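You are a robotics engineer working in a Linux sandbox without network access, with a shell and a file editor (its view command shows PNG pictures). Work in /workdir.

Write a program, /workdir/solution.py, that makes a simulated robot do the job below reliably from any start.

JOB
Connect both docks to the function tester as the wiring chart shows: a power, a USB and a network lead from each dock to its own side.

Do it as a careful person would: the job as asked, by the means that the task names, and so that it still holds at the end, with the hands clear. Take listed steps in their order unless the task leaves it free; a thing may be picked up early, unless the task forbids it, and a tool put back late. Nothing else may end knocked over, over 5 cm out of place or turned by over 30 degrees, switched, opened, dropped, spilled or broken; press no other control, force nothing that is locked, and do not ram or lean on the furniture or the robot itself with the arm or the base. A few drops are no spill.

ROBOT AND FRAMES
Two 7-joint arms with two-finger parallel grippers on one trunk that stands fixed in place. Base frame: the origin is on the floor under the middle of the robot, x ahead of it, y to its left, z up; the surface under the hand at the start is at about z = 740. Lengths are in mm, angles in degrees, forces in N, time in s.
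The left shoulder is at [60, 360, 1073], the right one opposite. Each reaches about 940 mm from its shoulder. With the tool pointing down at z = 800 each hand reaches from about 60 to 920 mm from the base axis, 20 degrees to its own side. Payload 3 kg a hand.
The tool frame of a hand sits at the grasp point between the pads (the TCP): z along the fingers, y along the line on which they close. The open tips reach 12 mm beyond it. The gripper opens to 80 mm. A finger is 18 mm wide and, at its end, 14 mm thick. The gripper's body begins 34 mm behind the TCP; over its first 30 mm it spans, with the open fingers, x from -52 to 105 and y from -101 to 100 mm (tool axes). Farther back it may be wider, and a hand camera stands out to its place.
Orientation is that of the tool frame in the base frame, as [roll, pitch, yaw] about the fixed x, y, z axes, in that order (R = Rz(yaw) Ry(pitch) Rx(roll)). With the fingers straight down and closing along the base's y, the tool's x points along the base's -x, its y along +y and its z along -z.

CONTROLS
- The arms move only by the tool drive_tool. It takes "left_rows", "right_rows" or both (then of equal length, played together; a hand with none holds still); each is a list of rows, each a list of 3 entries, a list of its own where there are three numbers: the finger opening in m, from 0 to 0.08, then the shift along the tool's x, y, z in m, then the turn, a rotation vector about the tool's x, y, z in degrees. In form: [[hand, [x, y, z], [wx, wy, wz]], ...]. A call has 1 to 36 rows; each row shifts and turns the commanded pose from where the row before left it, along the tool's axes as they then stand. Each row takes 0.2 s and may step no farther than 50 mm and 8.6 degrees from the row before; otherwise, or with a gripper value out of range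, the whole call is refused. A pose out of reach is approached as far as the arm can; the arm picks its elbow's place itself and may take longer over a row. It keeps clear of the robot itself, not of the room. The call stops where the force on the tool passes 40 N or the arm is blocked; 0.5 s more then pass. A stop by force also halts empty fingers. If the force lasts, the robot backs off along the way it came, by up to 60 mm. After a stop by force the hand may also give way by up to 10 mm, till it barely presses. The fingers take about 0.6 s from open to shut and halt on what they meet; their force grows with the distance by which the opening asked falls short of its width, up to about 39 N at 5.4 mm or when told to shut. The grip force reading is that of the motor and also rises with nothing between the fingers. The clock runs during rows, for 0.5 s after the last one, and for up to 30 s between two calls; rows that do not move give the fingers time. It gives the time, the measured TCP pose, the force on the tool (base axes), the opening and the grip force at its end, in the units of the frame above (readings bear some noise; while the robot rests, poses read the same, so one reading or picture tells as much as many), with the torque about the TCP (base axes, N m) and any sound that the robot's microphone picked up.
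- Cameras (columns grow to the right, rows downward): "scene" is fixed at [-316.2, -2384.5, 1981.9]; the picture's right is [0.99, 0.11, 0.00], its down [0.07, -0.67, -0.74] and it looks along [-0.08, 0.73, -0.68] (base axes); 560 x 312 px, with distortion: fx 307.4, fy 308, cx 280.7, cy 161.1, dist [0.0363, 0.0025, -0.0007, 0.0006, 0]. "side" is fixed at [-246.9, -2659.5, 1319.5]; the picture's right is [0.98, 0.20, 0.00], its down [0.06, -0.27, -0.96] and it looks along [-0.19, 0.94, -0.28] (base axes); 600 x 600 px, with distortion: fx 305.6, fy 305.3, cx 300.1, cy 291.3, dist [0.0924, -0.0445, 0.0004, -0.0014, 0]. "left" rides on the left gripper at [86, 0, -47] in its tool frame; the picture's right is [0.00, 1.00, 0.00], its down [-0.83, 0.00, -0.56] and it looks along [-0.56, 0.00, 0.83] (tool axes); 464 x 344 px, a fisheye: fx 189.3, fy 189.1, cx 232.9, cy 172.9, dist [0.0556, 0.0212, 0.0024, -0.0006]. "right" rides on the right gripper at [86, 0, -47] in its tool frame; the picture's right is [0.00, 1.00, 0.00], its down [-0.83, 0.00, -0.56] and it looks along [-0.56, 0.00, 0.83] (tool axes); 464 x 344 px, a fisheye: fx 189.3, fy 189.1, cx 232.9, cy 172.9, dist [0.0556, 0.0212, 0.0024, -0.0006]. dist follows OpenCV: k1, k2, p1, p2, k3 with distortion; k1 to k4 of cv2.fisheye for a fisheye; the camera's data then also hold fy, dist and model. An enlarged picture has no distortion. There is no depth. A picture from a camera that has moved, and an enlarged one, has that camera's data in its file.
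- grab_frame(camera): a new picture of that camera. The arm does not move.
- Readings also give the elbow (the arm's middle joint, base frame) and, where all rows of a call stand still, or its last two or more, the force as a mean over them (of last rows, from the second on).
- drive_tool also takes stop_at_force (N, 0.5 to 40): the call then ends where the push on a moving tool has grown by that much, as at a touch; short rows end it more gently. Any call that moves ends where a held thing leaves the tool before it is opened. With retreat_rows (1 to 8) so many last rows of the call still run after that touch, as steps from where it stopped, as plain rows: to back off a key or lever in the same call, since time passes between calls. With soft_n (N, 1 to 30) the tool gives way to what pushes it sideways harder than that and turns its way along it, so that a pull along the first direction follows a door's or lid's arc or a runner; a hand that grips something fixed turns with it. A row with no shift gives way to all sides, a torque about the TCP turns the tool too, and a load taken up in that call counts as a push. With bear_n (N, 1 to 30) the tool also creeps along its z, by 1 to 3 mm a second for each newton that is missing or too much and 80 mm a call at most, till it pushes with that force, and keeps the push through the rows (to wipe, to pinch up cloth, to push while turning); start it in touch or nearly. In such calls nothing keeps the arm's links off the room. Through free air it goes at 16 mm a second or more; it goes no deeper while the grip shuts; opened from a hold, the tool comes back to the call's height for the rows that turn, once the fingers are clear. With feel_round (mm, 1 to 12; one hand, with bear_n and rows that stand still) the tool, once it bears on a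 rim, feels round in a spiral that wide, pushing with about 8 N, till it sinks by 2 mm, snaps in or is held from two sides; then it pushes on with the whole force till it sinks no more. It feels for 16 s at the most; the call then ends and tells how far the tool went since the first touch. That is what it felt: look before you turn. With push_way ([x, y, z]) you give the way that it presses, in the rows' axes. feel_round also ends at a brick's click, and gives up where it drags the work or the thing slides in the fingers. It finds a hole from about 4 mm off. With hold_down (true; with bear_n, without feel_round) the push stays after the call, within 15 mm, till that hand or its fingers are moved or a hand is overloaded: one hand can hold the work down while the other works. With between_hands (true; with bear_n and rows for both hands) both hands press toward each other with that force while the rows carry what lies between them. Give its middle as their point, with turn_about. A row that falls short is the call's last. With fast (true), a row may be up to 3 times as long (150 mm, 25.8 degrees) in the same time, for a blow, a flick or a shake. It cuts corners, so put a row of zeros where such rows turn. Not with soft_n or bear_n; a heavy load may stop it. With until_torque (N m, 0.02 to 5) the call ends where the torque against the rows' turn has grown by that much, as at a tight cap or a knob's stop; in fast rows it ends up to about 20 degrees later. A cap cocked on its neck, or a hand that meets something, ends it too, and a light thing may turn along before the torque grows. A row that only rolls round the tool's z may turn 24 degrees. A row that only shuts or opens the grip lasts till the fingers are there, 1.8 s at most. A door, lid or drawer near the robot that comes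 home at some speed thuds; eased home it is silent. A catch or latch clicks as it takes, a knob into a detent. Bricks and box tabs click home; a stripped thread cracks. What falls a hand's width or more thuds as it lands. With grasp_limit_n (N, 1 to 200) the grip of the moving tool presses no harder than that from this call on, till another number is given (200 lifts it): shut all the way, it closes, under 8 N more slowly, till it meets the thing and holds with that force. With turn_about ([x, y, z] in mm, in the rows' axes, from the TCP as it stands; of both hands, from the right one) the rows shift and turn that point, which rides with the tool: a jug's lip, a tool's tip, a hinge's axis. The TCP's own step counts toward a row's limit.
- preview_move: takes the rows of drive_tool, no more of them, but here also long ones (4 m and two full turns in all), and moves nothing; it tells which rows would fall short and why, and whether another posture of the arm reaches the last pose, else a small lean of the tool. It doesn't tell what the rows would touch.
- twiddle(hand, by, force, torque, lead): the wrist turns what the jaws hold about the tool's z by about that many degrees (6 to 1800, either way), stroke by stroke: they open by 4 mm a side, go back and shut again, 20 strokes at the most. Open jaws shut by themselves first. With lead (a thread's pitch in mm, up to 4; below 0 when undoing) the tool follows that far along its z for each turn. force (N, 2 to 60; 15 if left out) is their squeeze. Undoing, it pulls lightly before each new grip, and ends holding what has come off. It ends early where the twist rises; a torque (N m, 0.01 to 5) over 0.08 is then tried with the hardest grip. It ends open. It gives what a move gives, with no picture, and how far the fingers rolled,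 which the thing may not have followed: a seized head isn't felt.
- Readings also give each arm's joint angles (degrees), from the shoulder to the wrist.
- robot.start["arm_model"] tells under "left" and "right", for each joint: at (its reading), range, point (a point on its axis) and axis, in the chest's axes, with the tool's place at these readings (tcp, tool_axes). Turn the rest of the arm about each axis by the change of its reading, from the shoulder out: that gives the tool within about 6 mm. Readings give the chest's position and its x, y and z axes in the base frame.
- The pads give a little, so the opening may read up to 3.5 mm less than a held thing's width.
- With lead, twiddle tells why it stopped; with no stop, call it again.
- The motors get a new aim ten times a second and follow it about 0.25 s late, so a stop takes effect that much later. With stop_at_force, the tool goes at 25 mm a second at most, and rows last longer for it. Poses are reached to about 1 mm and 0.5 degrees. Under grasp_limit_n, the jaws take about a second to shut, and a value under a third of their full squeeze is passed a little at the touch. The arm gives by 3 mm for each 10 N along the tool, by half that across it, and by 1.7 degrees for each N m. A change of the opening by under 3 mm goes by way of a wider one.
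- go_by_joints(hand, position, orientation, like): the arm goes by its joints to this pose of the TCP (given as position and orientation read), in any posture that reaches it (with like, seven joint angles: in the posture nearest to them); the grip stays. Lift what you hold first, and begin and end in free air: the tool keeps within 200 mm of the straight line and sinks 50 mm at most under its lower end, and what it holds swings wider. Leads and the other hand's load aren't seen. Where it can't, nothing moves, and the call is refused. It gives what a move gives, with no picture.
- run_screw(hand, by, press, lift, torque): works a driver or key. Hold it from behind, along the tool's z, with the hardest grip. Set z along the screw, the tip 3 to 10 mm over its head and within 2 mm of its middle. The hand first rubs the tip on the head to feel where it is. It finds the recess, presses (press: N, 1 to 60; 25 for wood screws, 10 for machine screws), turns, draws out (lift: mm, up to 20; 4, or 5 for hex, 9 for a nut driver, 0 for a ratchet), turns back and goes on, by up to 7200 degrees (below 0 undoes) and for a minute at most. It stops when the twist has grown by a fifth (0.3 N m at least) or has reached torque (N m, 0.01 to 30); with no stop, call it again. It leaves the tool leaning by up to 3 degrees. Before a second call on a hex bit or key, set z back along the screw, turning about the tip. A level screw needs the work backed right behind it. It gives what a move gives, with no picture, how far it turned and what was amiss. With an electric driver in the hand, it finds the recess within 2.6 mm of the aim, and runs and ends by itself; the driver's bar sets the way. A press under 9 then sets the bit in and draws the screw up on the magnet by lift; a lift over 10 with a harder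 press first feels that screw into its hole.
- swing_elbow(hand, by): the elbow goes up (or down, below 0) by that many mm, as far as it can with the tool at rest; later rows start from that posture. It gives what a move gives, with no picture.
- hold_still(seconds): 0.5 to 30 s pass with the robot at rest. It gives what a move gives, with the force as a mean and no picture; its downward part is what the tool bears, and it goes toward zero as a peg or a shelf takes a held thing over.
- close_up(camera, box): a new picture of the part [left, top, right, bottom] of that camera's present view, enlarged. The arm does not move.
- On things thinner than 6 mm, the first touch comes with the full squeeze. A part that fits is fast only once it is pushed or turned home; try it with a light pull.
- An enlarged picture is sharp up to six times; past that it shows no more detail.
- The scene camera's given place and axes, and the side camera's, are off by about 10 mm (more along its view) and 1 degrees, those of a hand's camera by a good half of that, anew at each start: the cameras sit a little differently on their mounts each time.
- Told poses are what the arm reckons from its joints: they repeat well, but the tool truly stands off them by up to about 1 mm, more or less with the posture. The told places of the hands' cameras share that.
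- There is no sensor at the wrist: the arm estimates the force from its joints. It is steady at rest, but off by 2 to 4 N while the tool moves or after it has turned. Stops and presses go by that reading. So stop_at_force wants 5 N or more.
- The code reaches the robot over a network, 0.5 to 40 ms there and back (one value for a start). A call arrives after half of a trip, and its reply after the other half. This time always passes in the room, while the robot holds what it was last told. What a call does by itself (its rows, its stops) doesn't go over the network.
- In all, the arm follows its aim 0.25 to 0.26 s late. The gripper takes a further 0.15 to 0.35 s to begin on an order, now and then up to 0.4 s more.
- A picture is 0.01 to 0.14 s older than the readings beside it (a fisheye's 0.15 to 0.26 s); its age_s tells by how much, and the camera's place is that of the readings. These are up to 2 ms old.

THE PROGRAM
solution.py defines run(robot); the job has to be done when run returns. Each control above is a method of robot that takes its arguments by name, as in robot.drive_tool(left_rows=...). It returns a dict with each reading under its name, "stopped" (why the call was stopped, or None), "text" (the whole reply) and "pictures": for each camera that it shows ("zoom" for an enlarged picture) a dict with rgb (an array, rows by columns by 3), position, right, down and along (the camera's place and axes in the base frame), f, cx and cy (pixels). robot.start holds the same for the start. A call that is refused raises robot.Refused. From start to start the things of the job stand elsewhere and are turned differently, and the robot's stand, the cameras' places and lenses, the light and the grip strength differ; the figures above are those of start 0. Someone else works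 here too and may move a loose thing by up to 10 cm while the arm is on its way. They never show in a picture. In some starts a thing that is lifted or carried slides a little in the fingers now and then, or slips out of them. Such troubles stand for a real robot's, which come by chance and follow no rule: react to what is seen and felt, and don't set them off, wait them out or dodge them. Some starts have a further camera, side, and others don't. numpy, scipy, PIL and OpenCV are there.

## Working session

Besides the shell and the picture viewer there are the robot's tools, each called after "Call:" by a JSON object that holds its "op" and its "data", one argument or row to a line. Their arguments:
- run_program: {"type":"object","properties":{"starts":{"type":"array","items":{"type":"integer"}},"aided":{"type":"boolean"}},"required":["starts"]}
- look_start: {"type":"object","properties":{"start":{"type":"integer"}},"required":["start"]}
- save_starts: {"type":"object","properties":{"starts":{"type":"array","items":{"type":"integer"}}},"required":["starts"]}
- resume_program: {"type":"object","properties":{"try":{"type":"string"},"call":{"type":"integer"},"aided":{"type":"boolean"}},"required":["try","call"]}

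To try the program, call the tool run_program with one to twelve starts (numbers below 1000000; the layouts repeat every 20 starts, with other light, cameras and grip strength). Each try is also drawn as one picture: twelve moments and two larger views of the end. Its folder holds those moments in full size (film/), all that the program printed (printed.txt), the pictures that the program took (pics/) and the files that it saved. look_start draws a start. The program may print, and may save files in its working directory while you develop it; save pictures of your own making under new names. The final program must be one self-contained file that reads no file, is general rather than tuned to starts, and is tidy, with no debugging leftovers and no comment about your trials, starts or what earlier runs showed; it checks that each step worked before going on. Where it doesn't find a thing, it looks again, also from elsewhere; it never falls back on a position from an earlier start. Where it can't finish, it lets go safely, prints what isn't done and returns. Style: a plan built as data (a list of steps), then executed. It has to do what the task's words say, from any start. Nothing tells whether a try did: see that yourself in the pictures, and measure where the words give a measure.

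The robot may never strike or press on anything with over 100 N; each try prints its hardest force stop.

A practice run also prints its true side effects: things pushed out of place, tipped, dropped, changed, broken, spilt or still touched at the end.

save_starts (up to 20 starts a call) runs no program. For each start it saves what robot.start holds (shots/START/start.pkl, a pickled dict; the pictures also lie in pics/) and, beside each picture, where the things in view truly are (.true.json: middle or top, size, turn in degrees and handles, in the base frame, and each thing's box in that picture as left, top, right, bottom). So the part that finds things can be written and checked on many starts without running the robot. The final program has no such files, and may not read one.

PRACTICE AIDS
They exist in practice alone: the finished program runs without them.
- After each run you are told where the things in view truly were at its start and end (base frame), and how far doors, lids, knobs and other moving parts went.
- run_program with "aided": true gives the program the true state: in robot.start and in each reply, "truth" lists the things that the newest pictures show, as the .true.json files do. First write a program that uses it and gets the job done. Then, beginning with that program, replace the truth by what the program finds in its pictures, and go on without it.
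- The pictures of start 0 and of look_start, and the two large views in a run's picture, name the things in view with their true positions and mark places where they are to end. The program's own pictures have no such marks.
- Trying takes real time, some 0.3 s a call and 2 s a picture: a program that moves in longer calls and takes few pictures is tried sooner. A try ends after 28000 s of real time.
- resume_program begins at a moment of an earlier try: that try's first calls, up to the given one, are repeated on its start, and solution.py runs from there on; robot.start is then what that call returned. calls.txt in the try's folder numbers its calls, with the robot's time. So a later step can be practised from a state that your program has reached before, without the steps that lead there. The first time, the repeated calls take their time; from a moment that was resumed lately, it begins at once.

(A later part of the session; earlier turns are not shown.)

```bash
cd /workdir && cat src/p4.py src/dbg.py lg.sh
```

```text
# ---------------------------------------------------------------- leads on the mat

class Lead:
    """One side's lead of one kind, with its sockets and its loose plugs as they were last seen."""

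    def __init__(self, hand, kind):
        self.hand, self.kind, self.side = hand, kind, SIDES[hand]
        self.sockets = [self.side * y for y in kind.sockets]
        self.empty = list(self.sockets)
        self.plugs = []    # one for each empty socket; one that was not seen scores 0
        self.failed = []   # grasps that have led nowhere
        self.handled = 0   # how often it was reached for

    def __str__(self):
        return "%s %s lead" % (self.hand, self.kind.name)

    def unseen_plug(self, panel, y):
        return Plug(self.kind, panel.point(-80, y, self.kind.body[2] / 2 - SOCKET_HEIGHT), panel.yaw, 0.0)

    def covers(self, panel, plug):
        """How far a plug, with room for the fingers at its sides, reaches under the arc of this lead."""
        room = np.vstack([corners((-14, 6), 48, 0), (24, 0, 0)]) @ turn("z", plug.yaw).T
        x, y, _ = np.moveaxis(panel.local(plug.middle[..., None, :] + room), -1, 0)
        depth, across, half = x + self.kind.sag, abs(y - np.mean(self.sockets)), np.ptp(self.sockets) / 2
        slope = (half - 25) / (self.kind.sag - 65)
        return np.min([depth, half - across, (25 + slope * depth - across) / np.hypot(1, slope)], axis=0).max(-1)


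def crowding(first, second):
    """How much two plugs, each with the cable behind it, are in the way of gripping each other."""
    total = 0.0
    for one, other in ((first, second), (second, first)):
        along, across, _ = np.moveaxis((other.middle - one.middle) @ turn("z", one.yaw), -1, 0)
        total = total + np.maximum(0, 40 - np.hypot(along - np.clip(along, -130, 25), across))
    return total


def open_places(panel, plugs, arcs, others):
    """Where plugs can lie side by side, clear of the arcs of some leads and of other plugs.

    Returns the costs and the plugs' middles, the cheapest first.
    """
    x, y = (grid.ravel() for grid in np.meshgrid(np.arange(-200, -49, 10), np.arange(-350, 381, 10)))
    costs, middles = abs(x + 110) / 300, []
    for number, plug in enumerate(plugs):
        offset = 54 * number - 27 * (len(plugs) - 1)
        yaw = plug.yaw if len(plugs) == 1 else panel.yaw
        slot = Plug(plug.kind, panel.point(x, y + offset, plug.middle[2] - panel.origin[2]), yaw, 0.0)
        way = np.linalg.norm(slot.middle - plug.middle, axis=1) / 120
        costs = costs + way / 2 + way ** 2 + sum(np.maximum(0, lead.covers(panel, slot) + 14) / 5 for lead in arcs)
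        for other in others:
            before, between = panel.local(np.array([plug.middle, other.middle]))[:, 1]
            costs = costs + crowding(slot, other) / 20 + ((between - before) * (y + offset - between) > 0)
        middles.append(slot.middle)
    order = np.argsort(costs)
    return costs[order], np.stack(middles, 1)[order]


def pair_misfit(first, second):
    """How unlike two plugs lie to the two ends of a lead that is laid out in a U."""
    along, across, _ = (second.middle - first.middle) @ turn("z", first.yaw)
    return abs(along) + abs(abs(across) - 52) + abs(wrapped(first.yaw - second.yaw)) / 2


def apart(first, second):
    return np.linalg.norm((first.middle - second.middle)[:2])


def merged(plugs):
    """The best sighting of each plug."""
    kept = []
    for plug in sorted(plugs, key=lambda plug: -plug.score):
        if all(other.kind is not plug.kind or apart(plug, other) > 16 for other in kept):
            kept.append(plug)
    return kept


def matched(known, seen):
    """The known plugs, each replaced by the sighting that fits it best, or else marked as not seen."""
    costs = np.ones((len(known), len(seen) + len(known)))
    for (row, old), (column, new) in product(enumerate(known), enumerate(seen)):
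        costs[row, column] = apart(old, new) / 500 + 3 * max(0, 1.15 - new.score) + 9 * (old.kind is not new.kind)
    return [seen[column] if column < len(seen) else known[row]._replace(score=0.0)
            for row, column in zip(*linear_sum_assignment(costs))]


# ---------------------------------------------------------------- the job

# Views of the sockets for calibration: y aimed at, half width shown, distance, yaw, elevation, tilt, roll.
SURVEY_VIEWS = ((140, 135, 260, 0, 38, 15, 0), (140, 135, 220, 25, 35, 15, 0), (140, 135, 220, -25, 35, 15, 0),
                (140, 135, 220, 0, 35, 15, 20), (140, 135, 220, 0, 35, 15, -20), (140, 135, 210, 0, 50, -10, 0),
                (70, 55, 170, 0, 28, 20, 0), (220, 55, 170, 0, 28, 20, 0))

# Places of the camera over an arm's own half of the mat (x, y, height); the first two cover most of it.
LOOKOUTS = ((-190, 60, 290), (-190, 280, 290), (-40, 340, 290), (-130, 170, 250), (-130, -60, 290), (-200, 380, 250))


class Job:
    """The actions of the plan; each takes an arm and a lead, and raises Trouble where it fails."""

    def __init__(self, robot):
        self.arms = {hand: Arm(robot, hand) for hand in SIDES}
        self.leads = [Lead(hand, kind) for hand in ("right", "left") for kind in KINDS.values()]
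        self.panel = None
        self.sightings = []  # loose plugs seen before any lead was touched

    def seated(self):
        return {y: lead.kind for lead in self.leads for y in lead.sockets if y not in lead.empty}

    def connected(self):
        return [lead for lead in self.leads if not lead.empty]

    # ------------------------------------------------------------ moving about

    def room(self, arm, pose, opening):
        """The gap between the hand at a pose and the fixtures or the seated plugs."""
        plugs = [((-kind.body[0] - 6, 0), (y - kind.body[1] / 2, y + kind.body[1] / 2), SOCKET_HEIGHT + kind.body[2] / 2)
                 for y, kind in self.seated().items()]
        return clearance(arm.panel, FIXTURES + plugs, pose, opening)

    def is_clear(self, arm, poses, opening, margin=1.0):
        way = [poses[0]] + [pose for leg in zip(poses, poses[1:]) for pose in waypoints(*leg, 12.0, 6.0)]
        return all(self.room(arm, pose, opening) > margin for pose in way)

    def fly(self, arm, pose):
        """Takes the empty hand to a pose, above the height of the devices."""
        floor = (self.panel.mat_z if self.panel else BENCH_Z) + 150
        way = [shifted(end, (floor - end.position[2]) * UP) for end in (arm.aim, pose) if end.position[2] < floor - 5]
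        arm.travel(*way, pose)

    def park(self, arm, _):
        middle = self.panel.origin[1] if self.panel else 0.0
        self.fly(arm, Pose(np.array([400.0, middle + 340 * arm.side, 1220.0]), tool_axes()))

    def look_from(self, arm, poses, points):
        """An enlarged picture of some points from the first of the poses that the arm reaches, or None."""
        for pose in poses:
            if arm.reaches(pose):
                self.fly(arm, pose)
                arm.settle()
                return arm.look_at(points)
        return None

    def down_at(self, spot):
        """The TCP's place over a spot where the fingertips are just clear of the mat, by both arms' measure."""
        return np.array([*spot[:2], np.mean([arm.panel.mat_z for arm in self.arms.values()]) + TIP + 0.5])

    def lower(self, arm, spot):
        """Lets the fingertips down to the mat, or to just above whatever they meet."""
        goal = self.down_at(spot)
        if (arm.slide(goal + 16 * UP, step=5, stop_at_force=9)
                or arm.slide(goal, step=1.5, rest=1, stop_at_force=6)):
            arm.slide(np.array([*spot[:2], arm.pose.position[2] + 0.7]), rest=1)

    def let_go(self, arm):
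        """Lays down whatever the hand holds and lifts the hand clear of the leads."""
        if not all(arm.panel for arm in self.arms.values()):
            return
        x, y, z = arm.panel.local(arm.pose.position)
        if arm.is_loaded() and z > TIP + 8 - SOCKET_HEIGHT:
            if x > -60 and abs(y) < 320:
                arm.slide(arm.panel.point(-60, y, z), step=5, stop_at_force=15)
            self.lower(arm, arm.aim.position)
        if arm.opening == 0:
            arm.grip(min(arm.width + 8, 40.0))
        rise = arm.panel.mat_z + 100 - arm.aim.position[2]
        if rise > 0:
            arm.slide(arm.aim.position + rise * UP, step=8, stop_at_force=20)

    # ------------------------------------------------------------ looking

    def survey(self, arm, _):
        """Finds the sockets and measures how the arm's camera sits."""
        rough = self.panel or self.search_panel(arm)
        arm.chain.elbow_room = rough.origin[1] + WALL - 125 if arm.side > 0 else 520.0
        views = []
        for y, half, distance, yaw, elevation, tilt, roll in SURVEY_VIEWS:
            middle = rough.point(0, arm.side * y)
            pose = aimed(middle, distance, rough.yaw + arm.side * yaw, elevation, tilt, arm.side * roll)
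            if arm.reaches(pose):
                arm.travel(pose)
                arm.settle()
                views.append(arm.look_at(middle + corners([0], 2 * half, 40) @ rough.axes.T))
        arm.mount, arm.panel = calibrate(views, rough, arm.side)
        self.panel = arm.panel
        arm.grip(30.0)

    def search_panel(self, arm):
        for x, y, z, tilt in ((420, 60, 960, 18), (460, 150, 980, 15), (400, 0, 1020, 12)):
            arm.travel(Pose(np.array([x, arm.side * y, z], float), tool_axes(0, tilt)))
            arm.settle()
            try:
                return locate_panel(arm.look())
            except Trouble:
                continue
        raise Trouble("the sockets were not found")

    def overviews(self, arm):
        """Yields the loose plugs that are in sight from one lookout after the other."""
        for x, y, height in LOOKOUTS:
            spot = arm.panel.point(x, arm.side * y, height)
            middle = arm.panel.point(x + 60, arm.side * y, -SOCKET_HEIGHT)
            view = self.look_from(arm, [aimed(spot, 0, arm.panel.yaw, 90, tilt) for tilt in (-8, -16)],
                                  middle + corners((-150, 150), 300, 0) @ arm.panel.axes.T)
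            if view:
                yield self.loose_plugs(Chart(arm.panel, view, middle, 220))

    def loose_plugs(self, chart):
        return [plug for kind in KINDS.values() for plug in chart.plugs(kind, [
            chart.panel.point(x, y) for y, other in self.seated().items() if other is kind for x in (-10, -30)])]

    def take_stock(self, arm, _):
        """Notes where the plugs lie on the arm's half of the mat."""
        for _, plugs in zip(range(3), self.overviews(arm)):
            self.sightings = merged(self.sightings + [plug for plug in plugs if plug.score > 0.95])

    def share_out(self):
        """Pairs the sighted plugs into leads and gives each side those nearer to it."""
        for kind in KINDS.values():
            plugs, groups = [plug for plug in self.sightings if plug.kind is kind][:4], []
            while len(plugs) > 1:
                pair = min(combinations(plugs, 2), key=lambda pair: pair_misfit(*pair))
                if pair_misfit(*pair) > 60:
                    break
                groups.append(list(pair))
                plugs = [plug for plug in plugs if plug is not pair[0] and plug is not pair[1]]
            groups = (groups + [[plug] for plug in plugs if plug.score > SURE])[:2]
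            for lead in [lead for lead in self.leads if lead.kind is kind]:
                outward = [lead.side * self.panel.local(group[0].middle)[1] for group in groups]
                mine = groups[np.argmax(outward)] if len(groups) == 2 or sum(outward) > 0 else []
                lead.plugs = (mine + [plug._replace(score=0.0) for plug in mine]
                              + [lead.unseen_plug(self.panel, y) for y in lead.sockets])[:2]
                note("stock", lead, brief(self.panel, lead.plugs))

    def choose_order(self):
        """Orders each side's leads so that few plugs come to lie under a lead that is connected before them."""
        def bother(order):
            total = 0.0
            for number, lead in enumerate(order):
                covering = [k for k in range(number) if self.lies_under(lead, order[k])]
                if covering:
                    others = [plug for other in order[covering[0]:] if other is not lead for plug in other.plugs]
                    total += 1 + open_places(self.panel, self.ranked(lead), order[:number], others)[0][0]
            return total

        self.leads = min((list(first + second) for first, second in
                          product(permutations(self.leads[:3]), permutations(self.leads[3:]))), key=bother)
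        note("order", [str(lead) for lead in self.leads], round(bother(self.leads), 2))

    def lies_under(self, lead, arc):
        return any(plug.score > 0 and arc.covers(self.panel, plug) > 6 for plug in lead.plugs)

    def ranked(self, lead):
        """A lead's loose plugs from right to left."""
        lead.plugs.sort(key=lambda plug: self.panel.local(plug.middle)[1])
        return lead.plugs

    def look_round(self, arm, lead):
        """Looks over the mat till a lead's loose plugs are in sight, and notes where all plugs lie."""
        known, seen = [plug for other in self.leads for plug in other.plugs], []
        for number, plugs in enumerate(self.overviews(arm)):
            seen = merged(seen + plugs)
            now = iter(matched(known, seen))
            for other in self.leads:
                other.plugs = [next(now) for _ in other.plugs]
            if number > 0 and all(plug.score > SURE for plug in lead.plugs):
                break
        note("==", lead, lead.empty, brief(arm.panel, lead.plugs))
        if not any(plug.score for plug in lead.plugs):
            raise Trouble("no loose plug of it was found")

    def examine(self, arm, lead, index):
        """Takes a close look at a plug from above; returns a chart of what lies round it."""
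        plug = lead.plugs[index]
        middle = plug.middle - 30 * heading(plug.yaw)
        view = self.look_from(arm, [aimed(plug.middle, 225, arm.panel.yaw, elevation, tilt) for elevation, tilt
                                    in ((82, -15), (72, -5), (88, -25), (65, 5))], middle + corners((-80, 80), 160, 0))
        if view is None:
            raise Trouble("the plug lies out of reach")
        chart = Chart(arm.panel, view, middle, 110)
        alike = [other for other in self.loose_plugs(chart) if other.kind is plug.kind]
        same = min((other for other in alike if apart(plug, other) < 20),
                   key=lambda other: apart(plug, other) - 30 * other.score, default=None)
        if same is None:
            raise Trouble("the plug is no longer where it was")
        lead.plugs[index] = fit_plug(chart, same, [other for other in alike if other is not same and other.score > 0.95])
        return chart

    # ------------------------------------------------------------ picking up and laying down
< truncated lines 291-384 >
... anchors = [arm.panel.point(-lead.kind.body[0], y) for y in lead.sockets if y not in lead.empty]
        for middles in open_places(arm.panel, plugs, arcs, others)[1][:400]:
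            poses = [Pose(self.down_at(middle - 10 * arm.panel.inward), tool_axes(arm.panel.yaw, TILT)) for middle in middles]
            if (all(np.linalg.norm(middle - anchor) < 250 for middle in middles for anchor in anchors)
                    and all(self.room(arm, pose, 30) > 10 for pose in poses) and arm.reaches(*poses)):
                yield middles

    def lay_down(self, arm, lead, index, grasp, wish):
        """Lays a held plug down in the open, as near to a wished place as can be."""
        plug = lead.plugs[index]
        askew = wrapped(plug.yaw - arm.panel.yaw)
        yaw = plug.yaw - np.sign(askew) * np.clip(abs(askew) - 20, 0, 80)
        spin = turn("z", yaw - plug.yaw)
        for middle, in self.places_for(lead, [plug._replace(middle=wish, yaw=yaw)], [plug]):
            goal = Pose(middle + spin @ (grasp.pose.position - plug.middle), spin @ grasp.pose.rotation)
            above = shifted(goal, 55 * UP)
            if self.room(arm, goal, 30) > 10 and arm.panel.local(goal.position)[0] > -270 and arm.reaches(goal, above):
                note("  lay down at", arm.panel.local(middle)[:2].round(), round(yaw))
                self.carry(arm, above)
                lead.plugs[index] = plug._replace(middle=middle, yaw=yaw)
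                return self.let_go(arm)
        raise Trouble("there is no open place for the plug")

    def move_plug(self, arm, lead, choices):
        """Moves a plug over the mat, by its body or else by its cable; choices are (index, chart, wished place)."""
        grasps = [(self.best_grasp(arm, lead, chart, lead.plugs[index], False), index, wish) for index, chart, wish in choices]
        grasp, index, wish = min(grasps, key=lambda choice: choice[0].cost if choice[0] else np.inf)
        if grasp is None:
            raise Trouble("the %s cannot be gripped safely" % lead)
        x, y, _ = arm.panel.local(lead.plugs[index].middle)
        note("  move", lead, brief(arm.panel, [lead.plugs[index]]), "by", grasp.thickness, "at", np.linalg.norm((grasp.pose.position - lead.plugs[index].middle)[:2]).round())
        self.pick_up(arm, lead, index, grasp)
        if grasp.thickness == CABLE and x > -60 and abs(y) < 280:  # out from under the sockets
            arm.slide(arm.aim.position - 25 * arm.panel.inward + 8 * UP, step=5, stop_at_force=8)
        self.lay_down(arm, lead, index, grasp, wish)
        lead.failed.clear()

    def move_aside(self, arm, lead, arc):
        """Moves one plug of a lead toward where it will not lie under the arc of another."""
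        plugs = self.ranked(lead)
        slots = next(self.places_for(lead, plugs, plugs), None)
        if slots is None:
            raise Trouble("there is no open place for the %s" % lead)

        def drawback(index):
            leftward = self.panel.local(slots[index])[1] - self.panel.local(plugs[index - 1].middle)[1]
            meets_mate = len(plugs) == 2 and (leftward if index else -leftward) < 40
            return not plugs[index].score, meets_mate, -arc.covers(self.panel, plugs[index])

        index = min(range(len(plugs)), key=drawback)
        self.move_plug(arm, lead, [(index, self.examine(arm, lead, index), slots[index])])

    # ------------------------------------------------------------ plugging in

    def home_pose(self, arm, kind, socket, height, pitch=0.0):
        """Where the hand is when a plug is seated that it holds with this height of the tip and this pitch."""
        tip = np.array([HOLD_BACK + kind.body[0] / 2 + kind.nose[0], 0.0, height])
        offset = arm.panel.axes @ turn("y", pitch) @ tip
        return Pose(arm.panel.point(kind.nose[0], socket) - offset, tool_axes(arm.panel.yaw, TILT - pitch))

    def line_up(self, arm, kind, socket, height):
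        """Brings the held plug before its socket, measures how it sits in the fingers and returns the home pose."""
        home, inward, shots = self.home_pose(arm, kind, socket, height), arm.panel.inward, []
        for back, rise in ((45, 27), (24, 14), (15, 0)):
            pose = shifted(home, rise * UP - (kind.nose[0] + back) * inward)
            if not shots:
                self.carry(arm, pose)
            elif arm.slide(pose.position, step=5, rest=1, stop_at_force=12):
                raise Trouble("the way to the socket is blocked")
            frame = arm.pose.position + (corners((-12, 20), 26, 30) + (height - 2) * UP) @ held_frame(arm.pose).T
            shots.append((arm.look_at(frame), arm.pose))
        if not arm.holds(kind.body[1]):
            raise Trouble("the plug has slipped in the fingers")
        height, pitch = measure_held(shots, kind, height) or (height, 0.0)
        for left_over in (2.0, 4.0, 6.0):
            home = self.home_pose(arm, kind, socket, height, pitch - np.clip(pitch, -left_over, left_over))
            if abs(pitch) < 12 and clearance(arm.panel, FIXTURES, home, kind.body[1]) > 1:
                return home
        raise Trouble("the plug sits askew in the fingers")

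    def push_home(self, arm, kind, home):
        """Pushes the held plug into the socket, feeling for it if need be; tells whether it snapped in."""
        inward, snaps = arm.panel.inward, arm.snaps
        arm.slide(home.position - (kind.nose[0] + 5) * inward, home.rotation, step=3, rest=1, stop_at_force=10)
        arm.slide(home.position + 4 * inward, step=0.8, rest=1, stop_at_force=12)
        note("  push:", (arm.panel.local(arm.pose.position) - arm.panel.local(home.position)).round(1), arm.snaps > snaps, arm.force)
        if arm.snaps == snaps:
            arm.bear(inward, 13, feel_round=4)
            note("  feel:", (arm.panel.local(arm.pose.position) - arm.panel.local(home.position)).round(1), arm.snaps > snaps, arm.force)
        if arm.snaps > snaps or (home.position - arm.pose.position) @ inward < kind.nose[0] - 3:
            arm.bear(inward, 17)
            note("  bear:", (arm.panel.local(arm.pose.position) - arm.panel.local(home.position)).round(1), arm.snaps > snaps, arm.force)
        return arm.snaps > snaps

    def release(self, arm, kind):
        """Takes the push off a seated plug, opens and lifts the hand away."""
        arm.slide(arm.pose.position - 0.3 * arm.panel.inward, rest=1)
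        arm.grip(kind.body[1] + 5)
        arm.slide(arm.aim.position + 55 * UP - 12 * arm.panel.inward, step=8)

    def insert(self, arm, kind, socket):
        height = kind.body[2] / 2 - min(arm.pose.position[2] - arm.panel.mat_z, TIP + 6)
        for _ in range(2):
            if self.push_home(arm, kind, self.line_up(arm, kind, socket, height)):
                return
            arm.slide(arm.pose.position - 22 * arm.panel.inward, step=3)
        raise Trouble("the plug did not snap in")

    def next_moves(self, lead):
        """Which plug may go into which socket now, best first; a plug never passes its mate, or the cable would kink."""
        places = [self.panel.local(plug.middle)[1] for plug in self.ranked(lead)]
        sockets = sorted(lead.empty)
        if len(sockets) == 1:
            return [(0, sockets[0])]
        passing = (sockets[0] - places[1], places[0] - sockets[1])
        indices = sorted((index for index in (0, 1) if lead.plugs[index].score), key=passing.__getitem__)
        return [(index, sockets[index]) for index in indices if index == indices[0] or passing[index] < -30]

    def plug_in(self, arm, lead):
        """Plugs one end of a lead in, or moves it to where it can be picked up for that."""
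        kind, awkward = lead.kind, []
        for index, socket in self.next_moves(lead):
            chart = self.examine(arm, lead, index)
            plug = lead.plugs[index]
            toward = lead.unseen_plug(arm.panel, socket).middle - 30 * arm.panel.inward - plug.middle
            wish = plug.middle + toward * 40 / max(np.linalg.norm(toward), 40)
            tries = sum(np.linalg.norm(old.pose.position - plug.middle) < 30 for old in lead.failed)
            grasp = self.best_grasp(arm, lead, chart, plug, True) if tries < 2 else None
            note(" plug", brief(arm.panel, [plug]), "->", socket, grasp and round(grasp.cost, 1))
            if grasp:
                break
            awkward.append((index, chart, wish))
        else:
            return self.move_plug(arm, lead, awkward)
        self.pick_up(arm, lead, index, grasp)
        try:
            self.insert(arm, kind, socket)
        except Trouble:
            if arm.is_loaded():
                self.lay_down(arm, lead, index, grasp, wish)
            raise
        lead.empty.remove(socket)
        lead.plugs.pop(index)
        lead.failed.clear()
        self.release(arm, kind)

    def connect(self, arm, lead):
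        """Clears other plugs from under the lead's arc and plugs both of its ends in."""
        while lead.empty:
            if lead.handled > 20:
                raise Trouble("no way was found to plug it in")
            self.look_round(arm, lead)
            under = [other for other in self.leads
                     if other is not lead and other.handled < 5 and len(lead.empty) == 2 and self.lies_under(other, lead)]
            if under:
                under[0].handled += 1
                self.move_aside(arm, under[0], lead)
            else:
                lead.handled += 1
                self.plug_in(arm, lead)

    # ------------------------------------------------------------ checking

    def reseat(self, arm, kind, socket, gap):
        """Grips a plug in its socket and pushes it home; tells whether there was one."""
        hold = shifted(self.home_pose(arm, kind, socket, kind.body[2] / 2 - TIP - 1), -gap * arm.panel.inward)
        arm.grip(kind.body[1] + 6)
        self.fly(arm, shifted(hold, 45 * UP - 10 * arm.panel.inward))
        arm.slide(hold.position, step=3, rest=1, stop_at_force=8)
        arm.grip(0.0)
        there = arm.holds(kind.body[1])
        if there:
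            arm.slide(hold.position + (gap + 3) * arm.panel.inward, step=0.8, rest=1, stop_at_force=12)
            arm.bear(arm.panel.inward, 17)
        self.release(arm, kind)
        return there

    def inspect(self, arm, _):
        """Looks at every plug of one side from above, and puts right what has come loose."""
        leads, gaps = [lead for lead in self.leads if lead.hand == arm.hand], {}
        for y in KINDS["USB"].sockets:
            middle = arm.panel.point(-8, arm.side * y)
            view = self.look_from(arm, [aimed(middle, 205, arm.panel.yaw, elevation, tilt) for elevation, tilt
                                        in ((90, -12), (90, 0), (86, 4), (84, 8))],
                                  middle + corners((-80, 10), 110, 0) @ arm.panel.axes.T)
            if view is None:
                raise Trouble("the sockets cannot be seen from above")
            gaps.update({socket: seating_gap(view, arm.panel, kind, socket)
                         for socket, kind in self.seated().items() if abs(socket - arm.side * y) < 40})
        note("inspect", gaps)
        loose = [socket for socket, gap in gaps.items() if gap is None or gap > 0.8]
        if not loose and not any(lead.empty for lead in leads):
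            return
        for lead in leads:
            for socket in set(loose) & set(lead.sockets):
                if not self.reseat(arm, lead.kind, socket, min(gaps[socket] or 0.0, lead.kind.nose[0])):
                    lead.empty.append(socket)
                    lead.plugs.append(lead.unseen_plug(arm.panel, socket))
            self.connect(arm, lead)
        raise Trouble("not every plug was seen in its seat")


# ---------------------------------------------------------------- the plan

def survey_plan():
    return [Step(action, hand, None, 3) for hand, other in permutations(SIDES)
            for action, hand in (("park", other), ("survey", hand), ("take_stock", hand))]


def wiring_plan(leads):
    plan = []
    for hand in ("right", "left"):
        plan += [Step("connect", hand, lead, 8) for lead in leads if lead.hand == hand]
        plan += [Step("inspect", hand, None, 5), Step("park", hand, None, 3)]
    return plan + [Step("inspect", "right", None, 5), Step("park", "right", None, 3)]


def execute(job, plan):
    """Carries out the steps, letting go safely after each failed try; returns the steps that never worked."""
    undone = []
    for step in plan:
        arm = job.arms[step.hand]
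        for _ in range(step.tries):
            try:
                getattr(job, step.action)(arm, step.lead)
                break
            except Trouble as trouble:
                print("%s %s: %s" % (step.action, step.lead or step.hand, trouble))
            try:
                job.let_go(arm)
            except Trouble as trouble:
                print("letting go: %s" % trouble)
        else:
            undone.append(step)
    return undone


def run(robot):
    job = Job(robot)
    note_job(job)
    undone = execute(job, survey_plan())
    if all(arm.panel for arm in job.arms.values()):
        job.share_out()
        job.choose_order()
        undone = execute(job, wiring_plan(job.leads))
    remarks = ["the %s is not plugged in" % lead for lead in job.leads if lead.empty]
    remarks += ["%s %s" % (step.action, step.hand) for step in undone if step.lead is None]
    print("Not done: " + "; ".join(remarks) if remarks else "All six leads are plugged in.")


import builtins
np.set_printoptions(precision=2, suppress=True, linewidth=200)
LOG = open('log.txt', 'w'); CALLS = [0]
def note(*a): builtins.print(*a, file=LOG, flush=True)
def print(*a): builtins.print(CALLS[0], *a); note('!!', CALLS[0], *a)
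def note_job(job):
    robot = job.arms['left'].robot
    def wrap(name):
        f = getattr(robot, name)
        def g(**k):
            CALLS[0] += 1
            r = f(**k)
            if name == 'close_up': note('    pic', CALLS[0])
            return r
        setattr(robot, name, g)
    for name in ('drive_tool', 'go_by_joints', 'hold_still', 'close_up', 'grab_frame'): wrap(name)
def note_reply(arm, r):
    ex = [l[:130] for l in r['text'].split('\n') if not l.startswith(('left_','right_','clock','chest','left joints','right joints','stopped','heard: snap','the left tool went','the right tool went','stops so far'))]
    st = r['stopped'] or ''
    if ex or (st and 'as much as was asked' not in st and 'it sank' not in st): note('   *', CALLS[0], arm.hand[0], arm.pose.position, 'F', arm.force, 'w', arm.width, st[:75], ex or '')
def brief(panel, plugs): return ' '.join('(%.0f,%.0f %.0f° %.2f)' % (*panel.local(p.middle)[:2], wrapped(p.yaw), p.score) for p in plugs)
# compact log of a run
grep -v "^   \*.* w [0-9.]*  \['stops so far\|^   \*.*as much as was asked.*stops so far\|^   \*.*it sank.*stops so" $(ls -d runs/$1*)/log.txt | tr '\n' '|' | sed 's/|    pic / p/g; s/np.float64//g' | tr '|' '\n' | cut -c1-${2:-170}
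```

```bash
cd /workdir && sed -n 288,390p src/p4.py
```

```text
        return chart

    # ------------------------------------------------------------ picking up and laying down

    def hindrances(self, chart, plug, course):
        """Maps of what a finger lands on at what cost, and of the cables that do not belong to a plug."""
        body = chart.covered_by(plug, 2.0)
        cables = np.max(list(chart.tints.values()), axis=0) * ~body
        under = 6 * cables + 60 * chart.covered_by(plug, 0.0)
        for other in self.loose_plugs(chart):
            if other.score > 1 and apart(plug, other) > 8:
                under += 60 * chart.covered_by(other, 1.0)
        for point, _ in course:
            cables[np.linalg.norm((chart.points - point)[..., :2], axis=-1) < 6] = 0
        for y, kind in self.seated().items():  # near its socket a cable hangs in the air; a finger would unplug it
            hanging = chart.tints[kind.name] * cables * (np.hypot(chart.x + 30, chart.y - y) < 55)
            under += 200 * cv2.dilate(np.float32(hanging > 0.6), np.ones((5, 5)))
        return under, cables

    def best_grasp(self, arm, lead, chart, plug, for_plugging):
        """The reachable grasp with the least in the way of the fingers, or None."""
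        course, width = chart.trace(plug), plug.kind.body[1]
        under, foreign = self.hindrances(chart, plug, course)
        holds = [(abs(back - HOLD_BACK) / 2, plug.middle - back * heading(plug.yaw), plug.yaw, width)
                 for back in (HOLD_BACK, HOLD_BACK + 3)]
        swings, tilts = (0, 8, 16, 24), (TILT,)
        if not for_plugging:
            misses = sum(old.thickness != CABLE for old in lead.failed)
            holds = [(misses + extra, holds[0][1], plug.yaw + 180 * extra, width) for extra in (0, 1)]
            holds += [(2 + number / 8, point, yaw, CABLE) for number, (point, yaw) in enumerate(course) if number % 2
                      and all(arc.covers(self.panel, Plug(plug.kind, point, yaw, 0)) < 0 for arc in self.connected())]
            swings, tilts = (0, 12, 24, 36, 48, 60), (10, 20, 0, -10)
        grasps = []
        for (cost, spot, yaw, thickness), swing, slack in product(holds, np.union1d(swings, np.negative(swings)), (12, 8, 4.5)):
            opening = slack + (thickness + 18 * np.sin(np.radians(abs(swing)))) / np.cos(np.radians(swing))

            def share(layer, inner, outer):
                across = np.linspace(inner, outer, 10)
                return chart.at(layer, patch(spot, yaw + swing, np.arange(-9, 14), np.r_[across, -across])).mean()

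            cost += (abs(swing) / 16 + (12 - slack) / 15 + share(under, opening / 2, opening / 2 + 16)
                     + (80 * share(foreign, 1, opening / 2) if thickness == CABLE else
                        12 * share(foreign, thickness / 2 + 2, opening / 2)))
            for tilt in tilts if opening < 75 else ():
                pose = Pose(self.down_at(spot), tool_axes(yaw + swing, tilt))
                again = sum(np.linalg.norm(pose.position - old.pose.position) < 6 and abs(old.opening - opening) < 2
                            for old in lead.failed)
                grasps.append(Grasp(cost + abs(tilt - tilts[0]) / 20 + again, pose, opening, thickness))
        for grasp in sorted(grasps, key=lambda grasp: grasp.cost):
            above = shifted(grasp.pose, 55 * UP)
            if grasp.cost > (4 if for_plugging else 7 + lead.handled / 2):
                break
            if (self.room(arm, grasp.pose, grasp.opening) > 2.5
                    and self.is_clear(arm, [grasp.pose, above], grasp.opening, 2.5)
                    and self.is_clear(arm, [above, shifted(above, 80 * UP)], grasp.opening, 5)
                    and arm.reaches(grasp.pose, above)):
                return grasp
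        return None

    def pick_up(self, arm, lead, index, grasp):
        lead.failed.append(grasp)
        arm.grip(grasp.opening)
        self.fly(arm, shifted(grasp.pose, 55 * UP))
        self.lower(arm, grasp.pose.position)
        arm.grip(0.0)
        note("  grasp: cost %.1f open %.0f yaw %.0f z %.1f width %.1f" % (grasp.cost, grasp.opening, tool_yaw(grasp.pose.rotation), arm.pose.position[2] - grasp.pose.position[2], arm.width))
        if not arm.holds(grasp.thickness):
            raise Trouble("the fingers shut to %.1f mm instead of %.0f mm" % (arm.width, grasp.thickness))
        plug = lead.plugs[index]
        swing = wrapped(2 * (tool_yaw(grasp.pose.rotation) - plug.yaw)) / 2  # the shutting jaws have turned it
        middle = grasp.pose.position + turn("z", swing) @ (plug.middle - grasp.pose.position)
        lead.plugs[index] = plug._replace(middle=middle, yaw=plug.yaw + swing)

    def carry(self, arm, goal):
        """Lifts what the hand holds and takes it to a pose, by a way that keeps the hand off the devices."""
        start = arm.aim
        for rise, retreat in ((55, 0), (85, 0), (55, 40), (85, 60), (130, 0), (130, 80)):
            lifted = shifted(start, max(self.down_at(start.position)[2] + rise - start.position[2], 0) * UP)
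            turned = Pose(lifted.position - retreat * arm.panel.inward, goal.rotation)
            over = shifted(goal, (lifted.position[2] - goal.position[2]) * UP)
            way = [lifted] + [turned] * (retreat > 0) + [over] * (rise > 100) + [goal]
            if self.is_clear(arm, way, arm.width, 9) and arm.reaches(*way):
                break
        else:
            raise Trouble("there is no clear way to carry the plug")
        if arm.slide(lifted.position, step=5, stop_at_force=10):
            raise Trouble("the lead is caught")
        arm.travel(*way[1:])
        if not arm.is_loaded():
            raise Trouble("the lead slipped from the fingers")

    def places_for(self, lead, plugs, moved):
        """Yields open places for plugs of a lead, where its own arm can later pick them up for plugging in."""
        arm, earlier = self.arms[lead.hand], self.leads[:self.leads.index(lead)]
        arcs = set(earlier + self.connected())
        others = [plug for other in self.leads for plug in other.plugs if not any(plug is one for one in moved)]
        anchors = [arm.panel.point(-lead.kind.body[0], y) for y in lead.sockets if y not in lead.empty]
        for middles in open_places(arm.panel, plugs, arcs, others)[1][:400]:
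            poses = [Pose(self.down_at(middle - 10 * arm.panel.inward), tool_axes(arm.panel.yaw, TILT)) for middle in middles]
            if (all(np.linalg.norm(middle - anchor) < 250 for middle in middles for anchor in anchors)
                    and all(self.room(arm, pose, 30) > 10 for pose in poses) and arm.reaches(*poses)):
                yield middles
```

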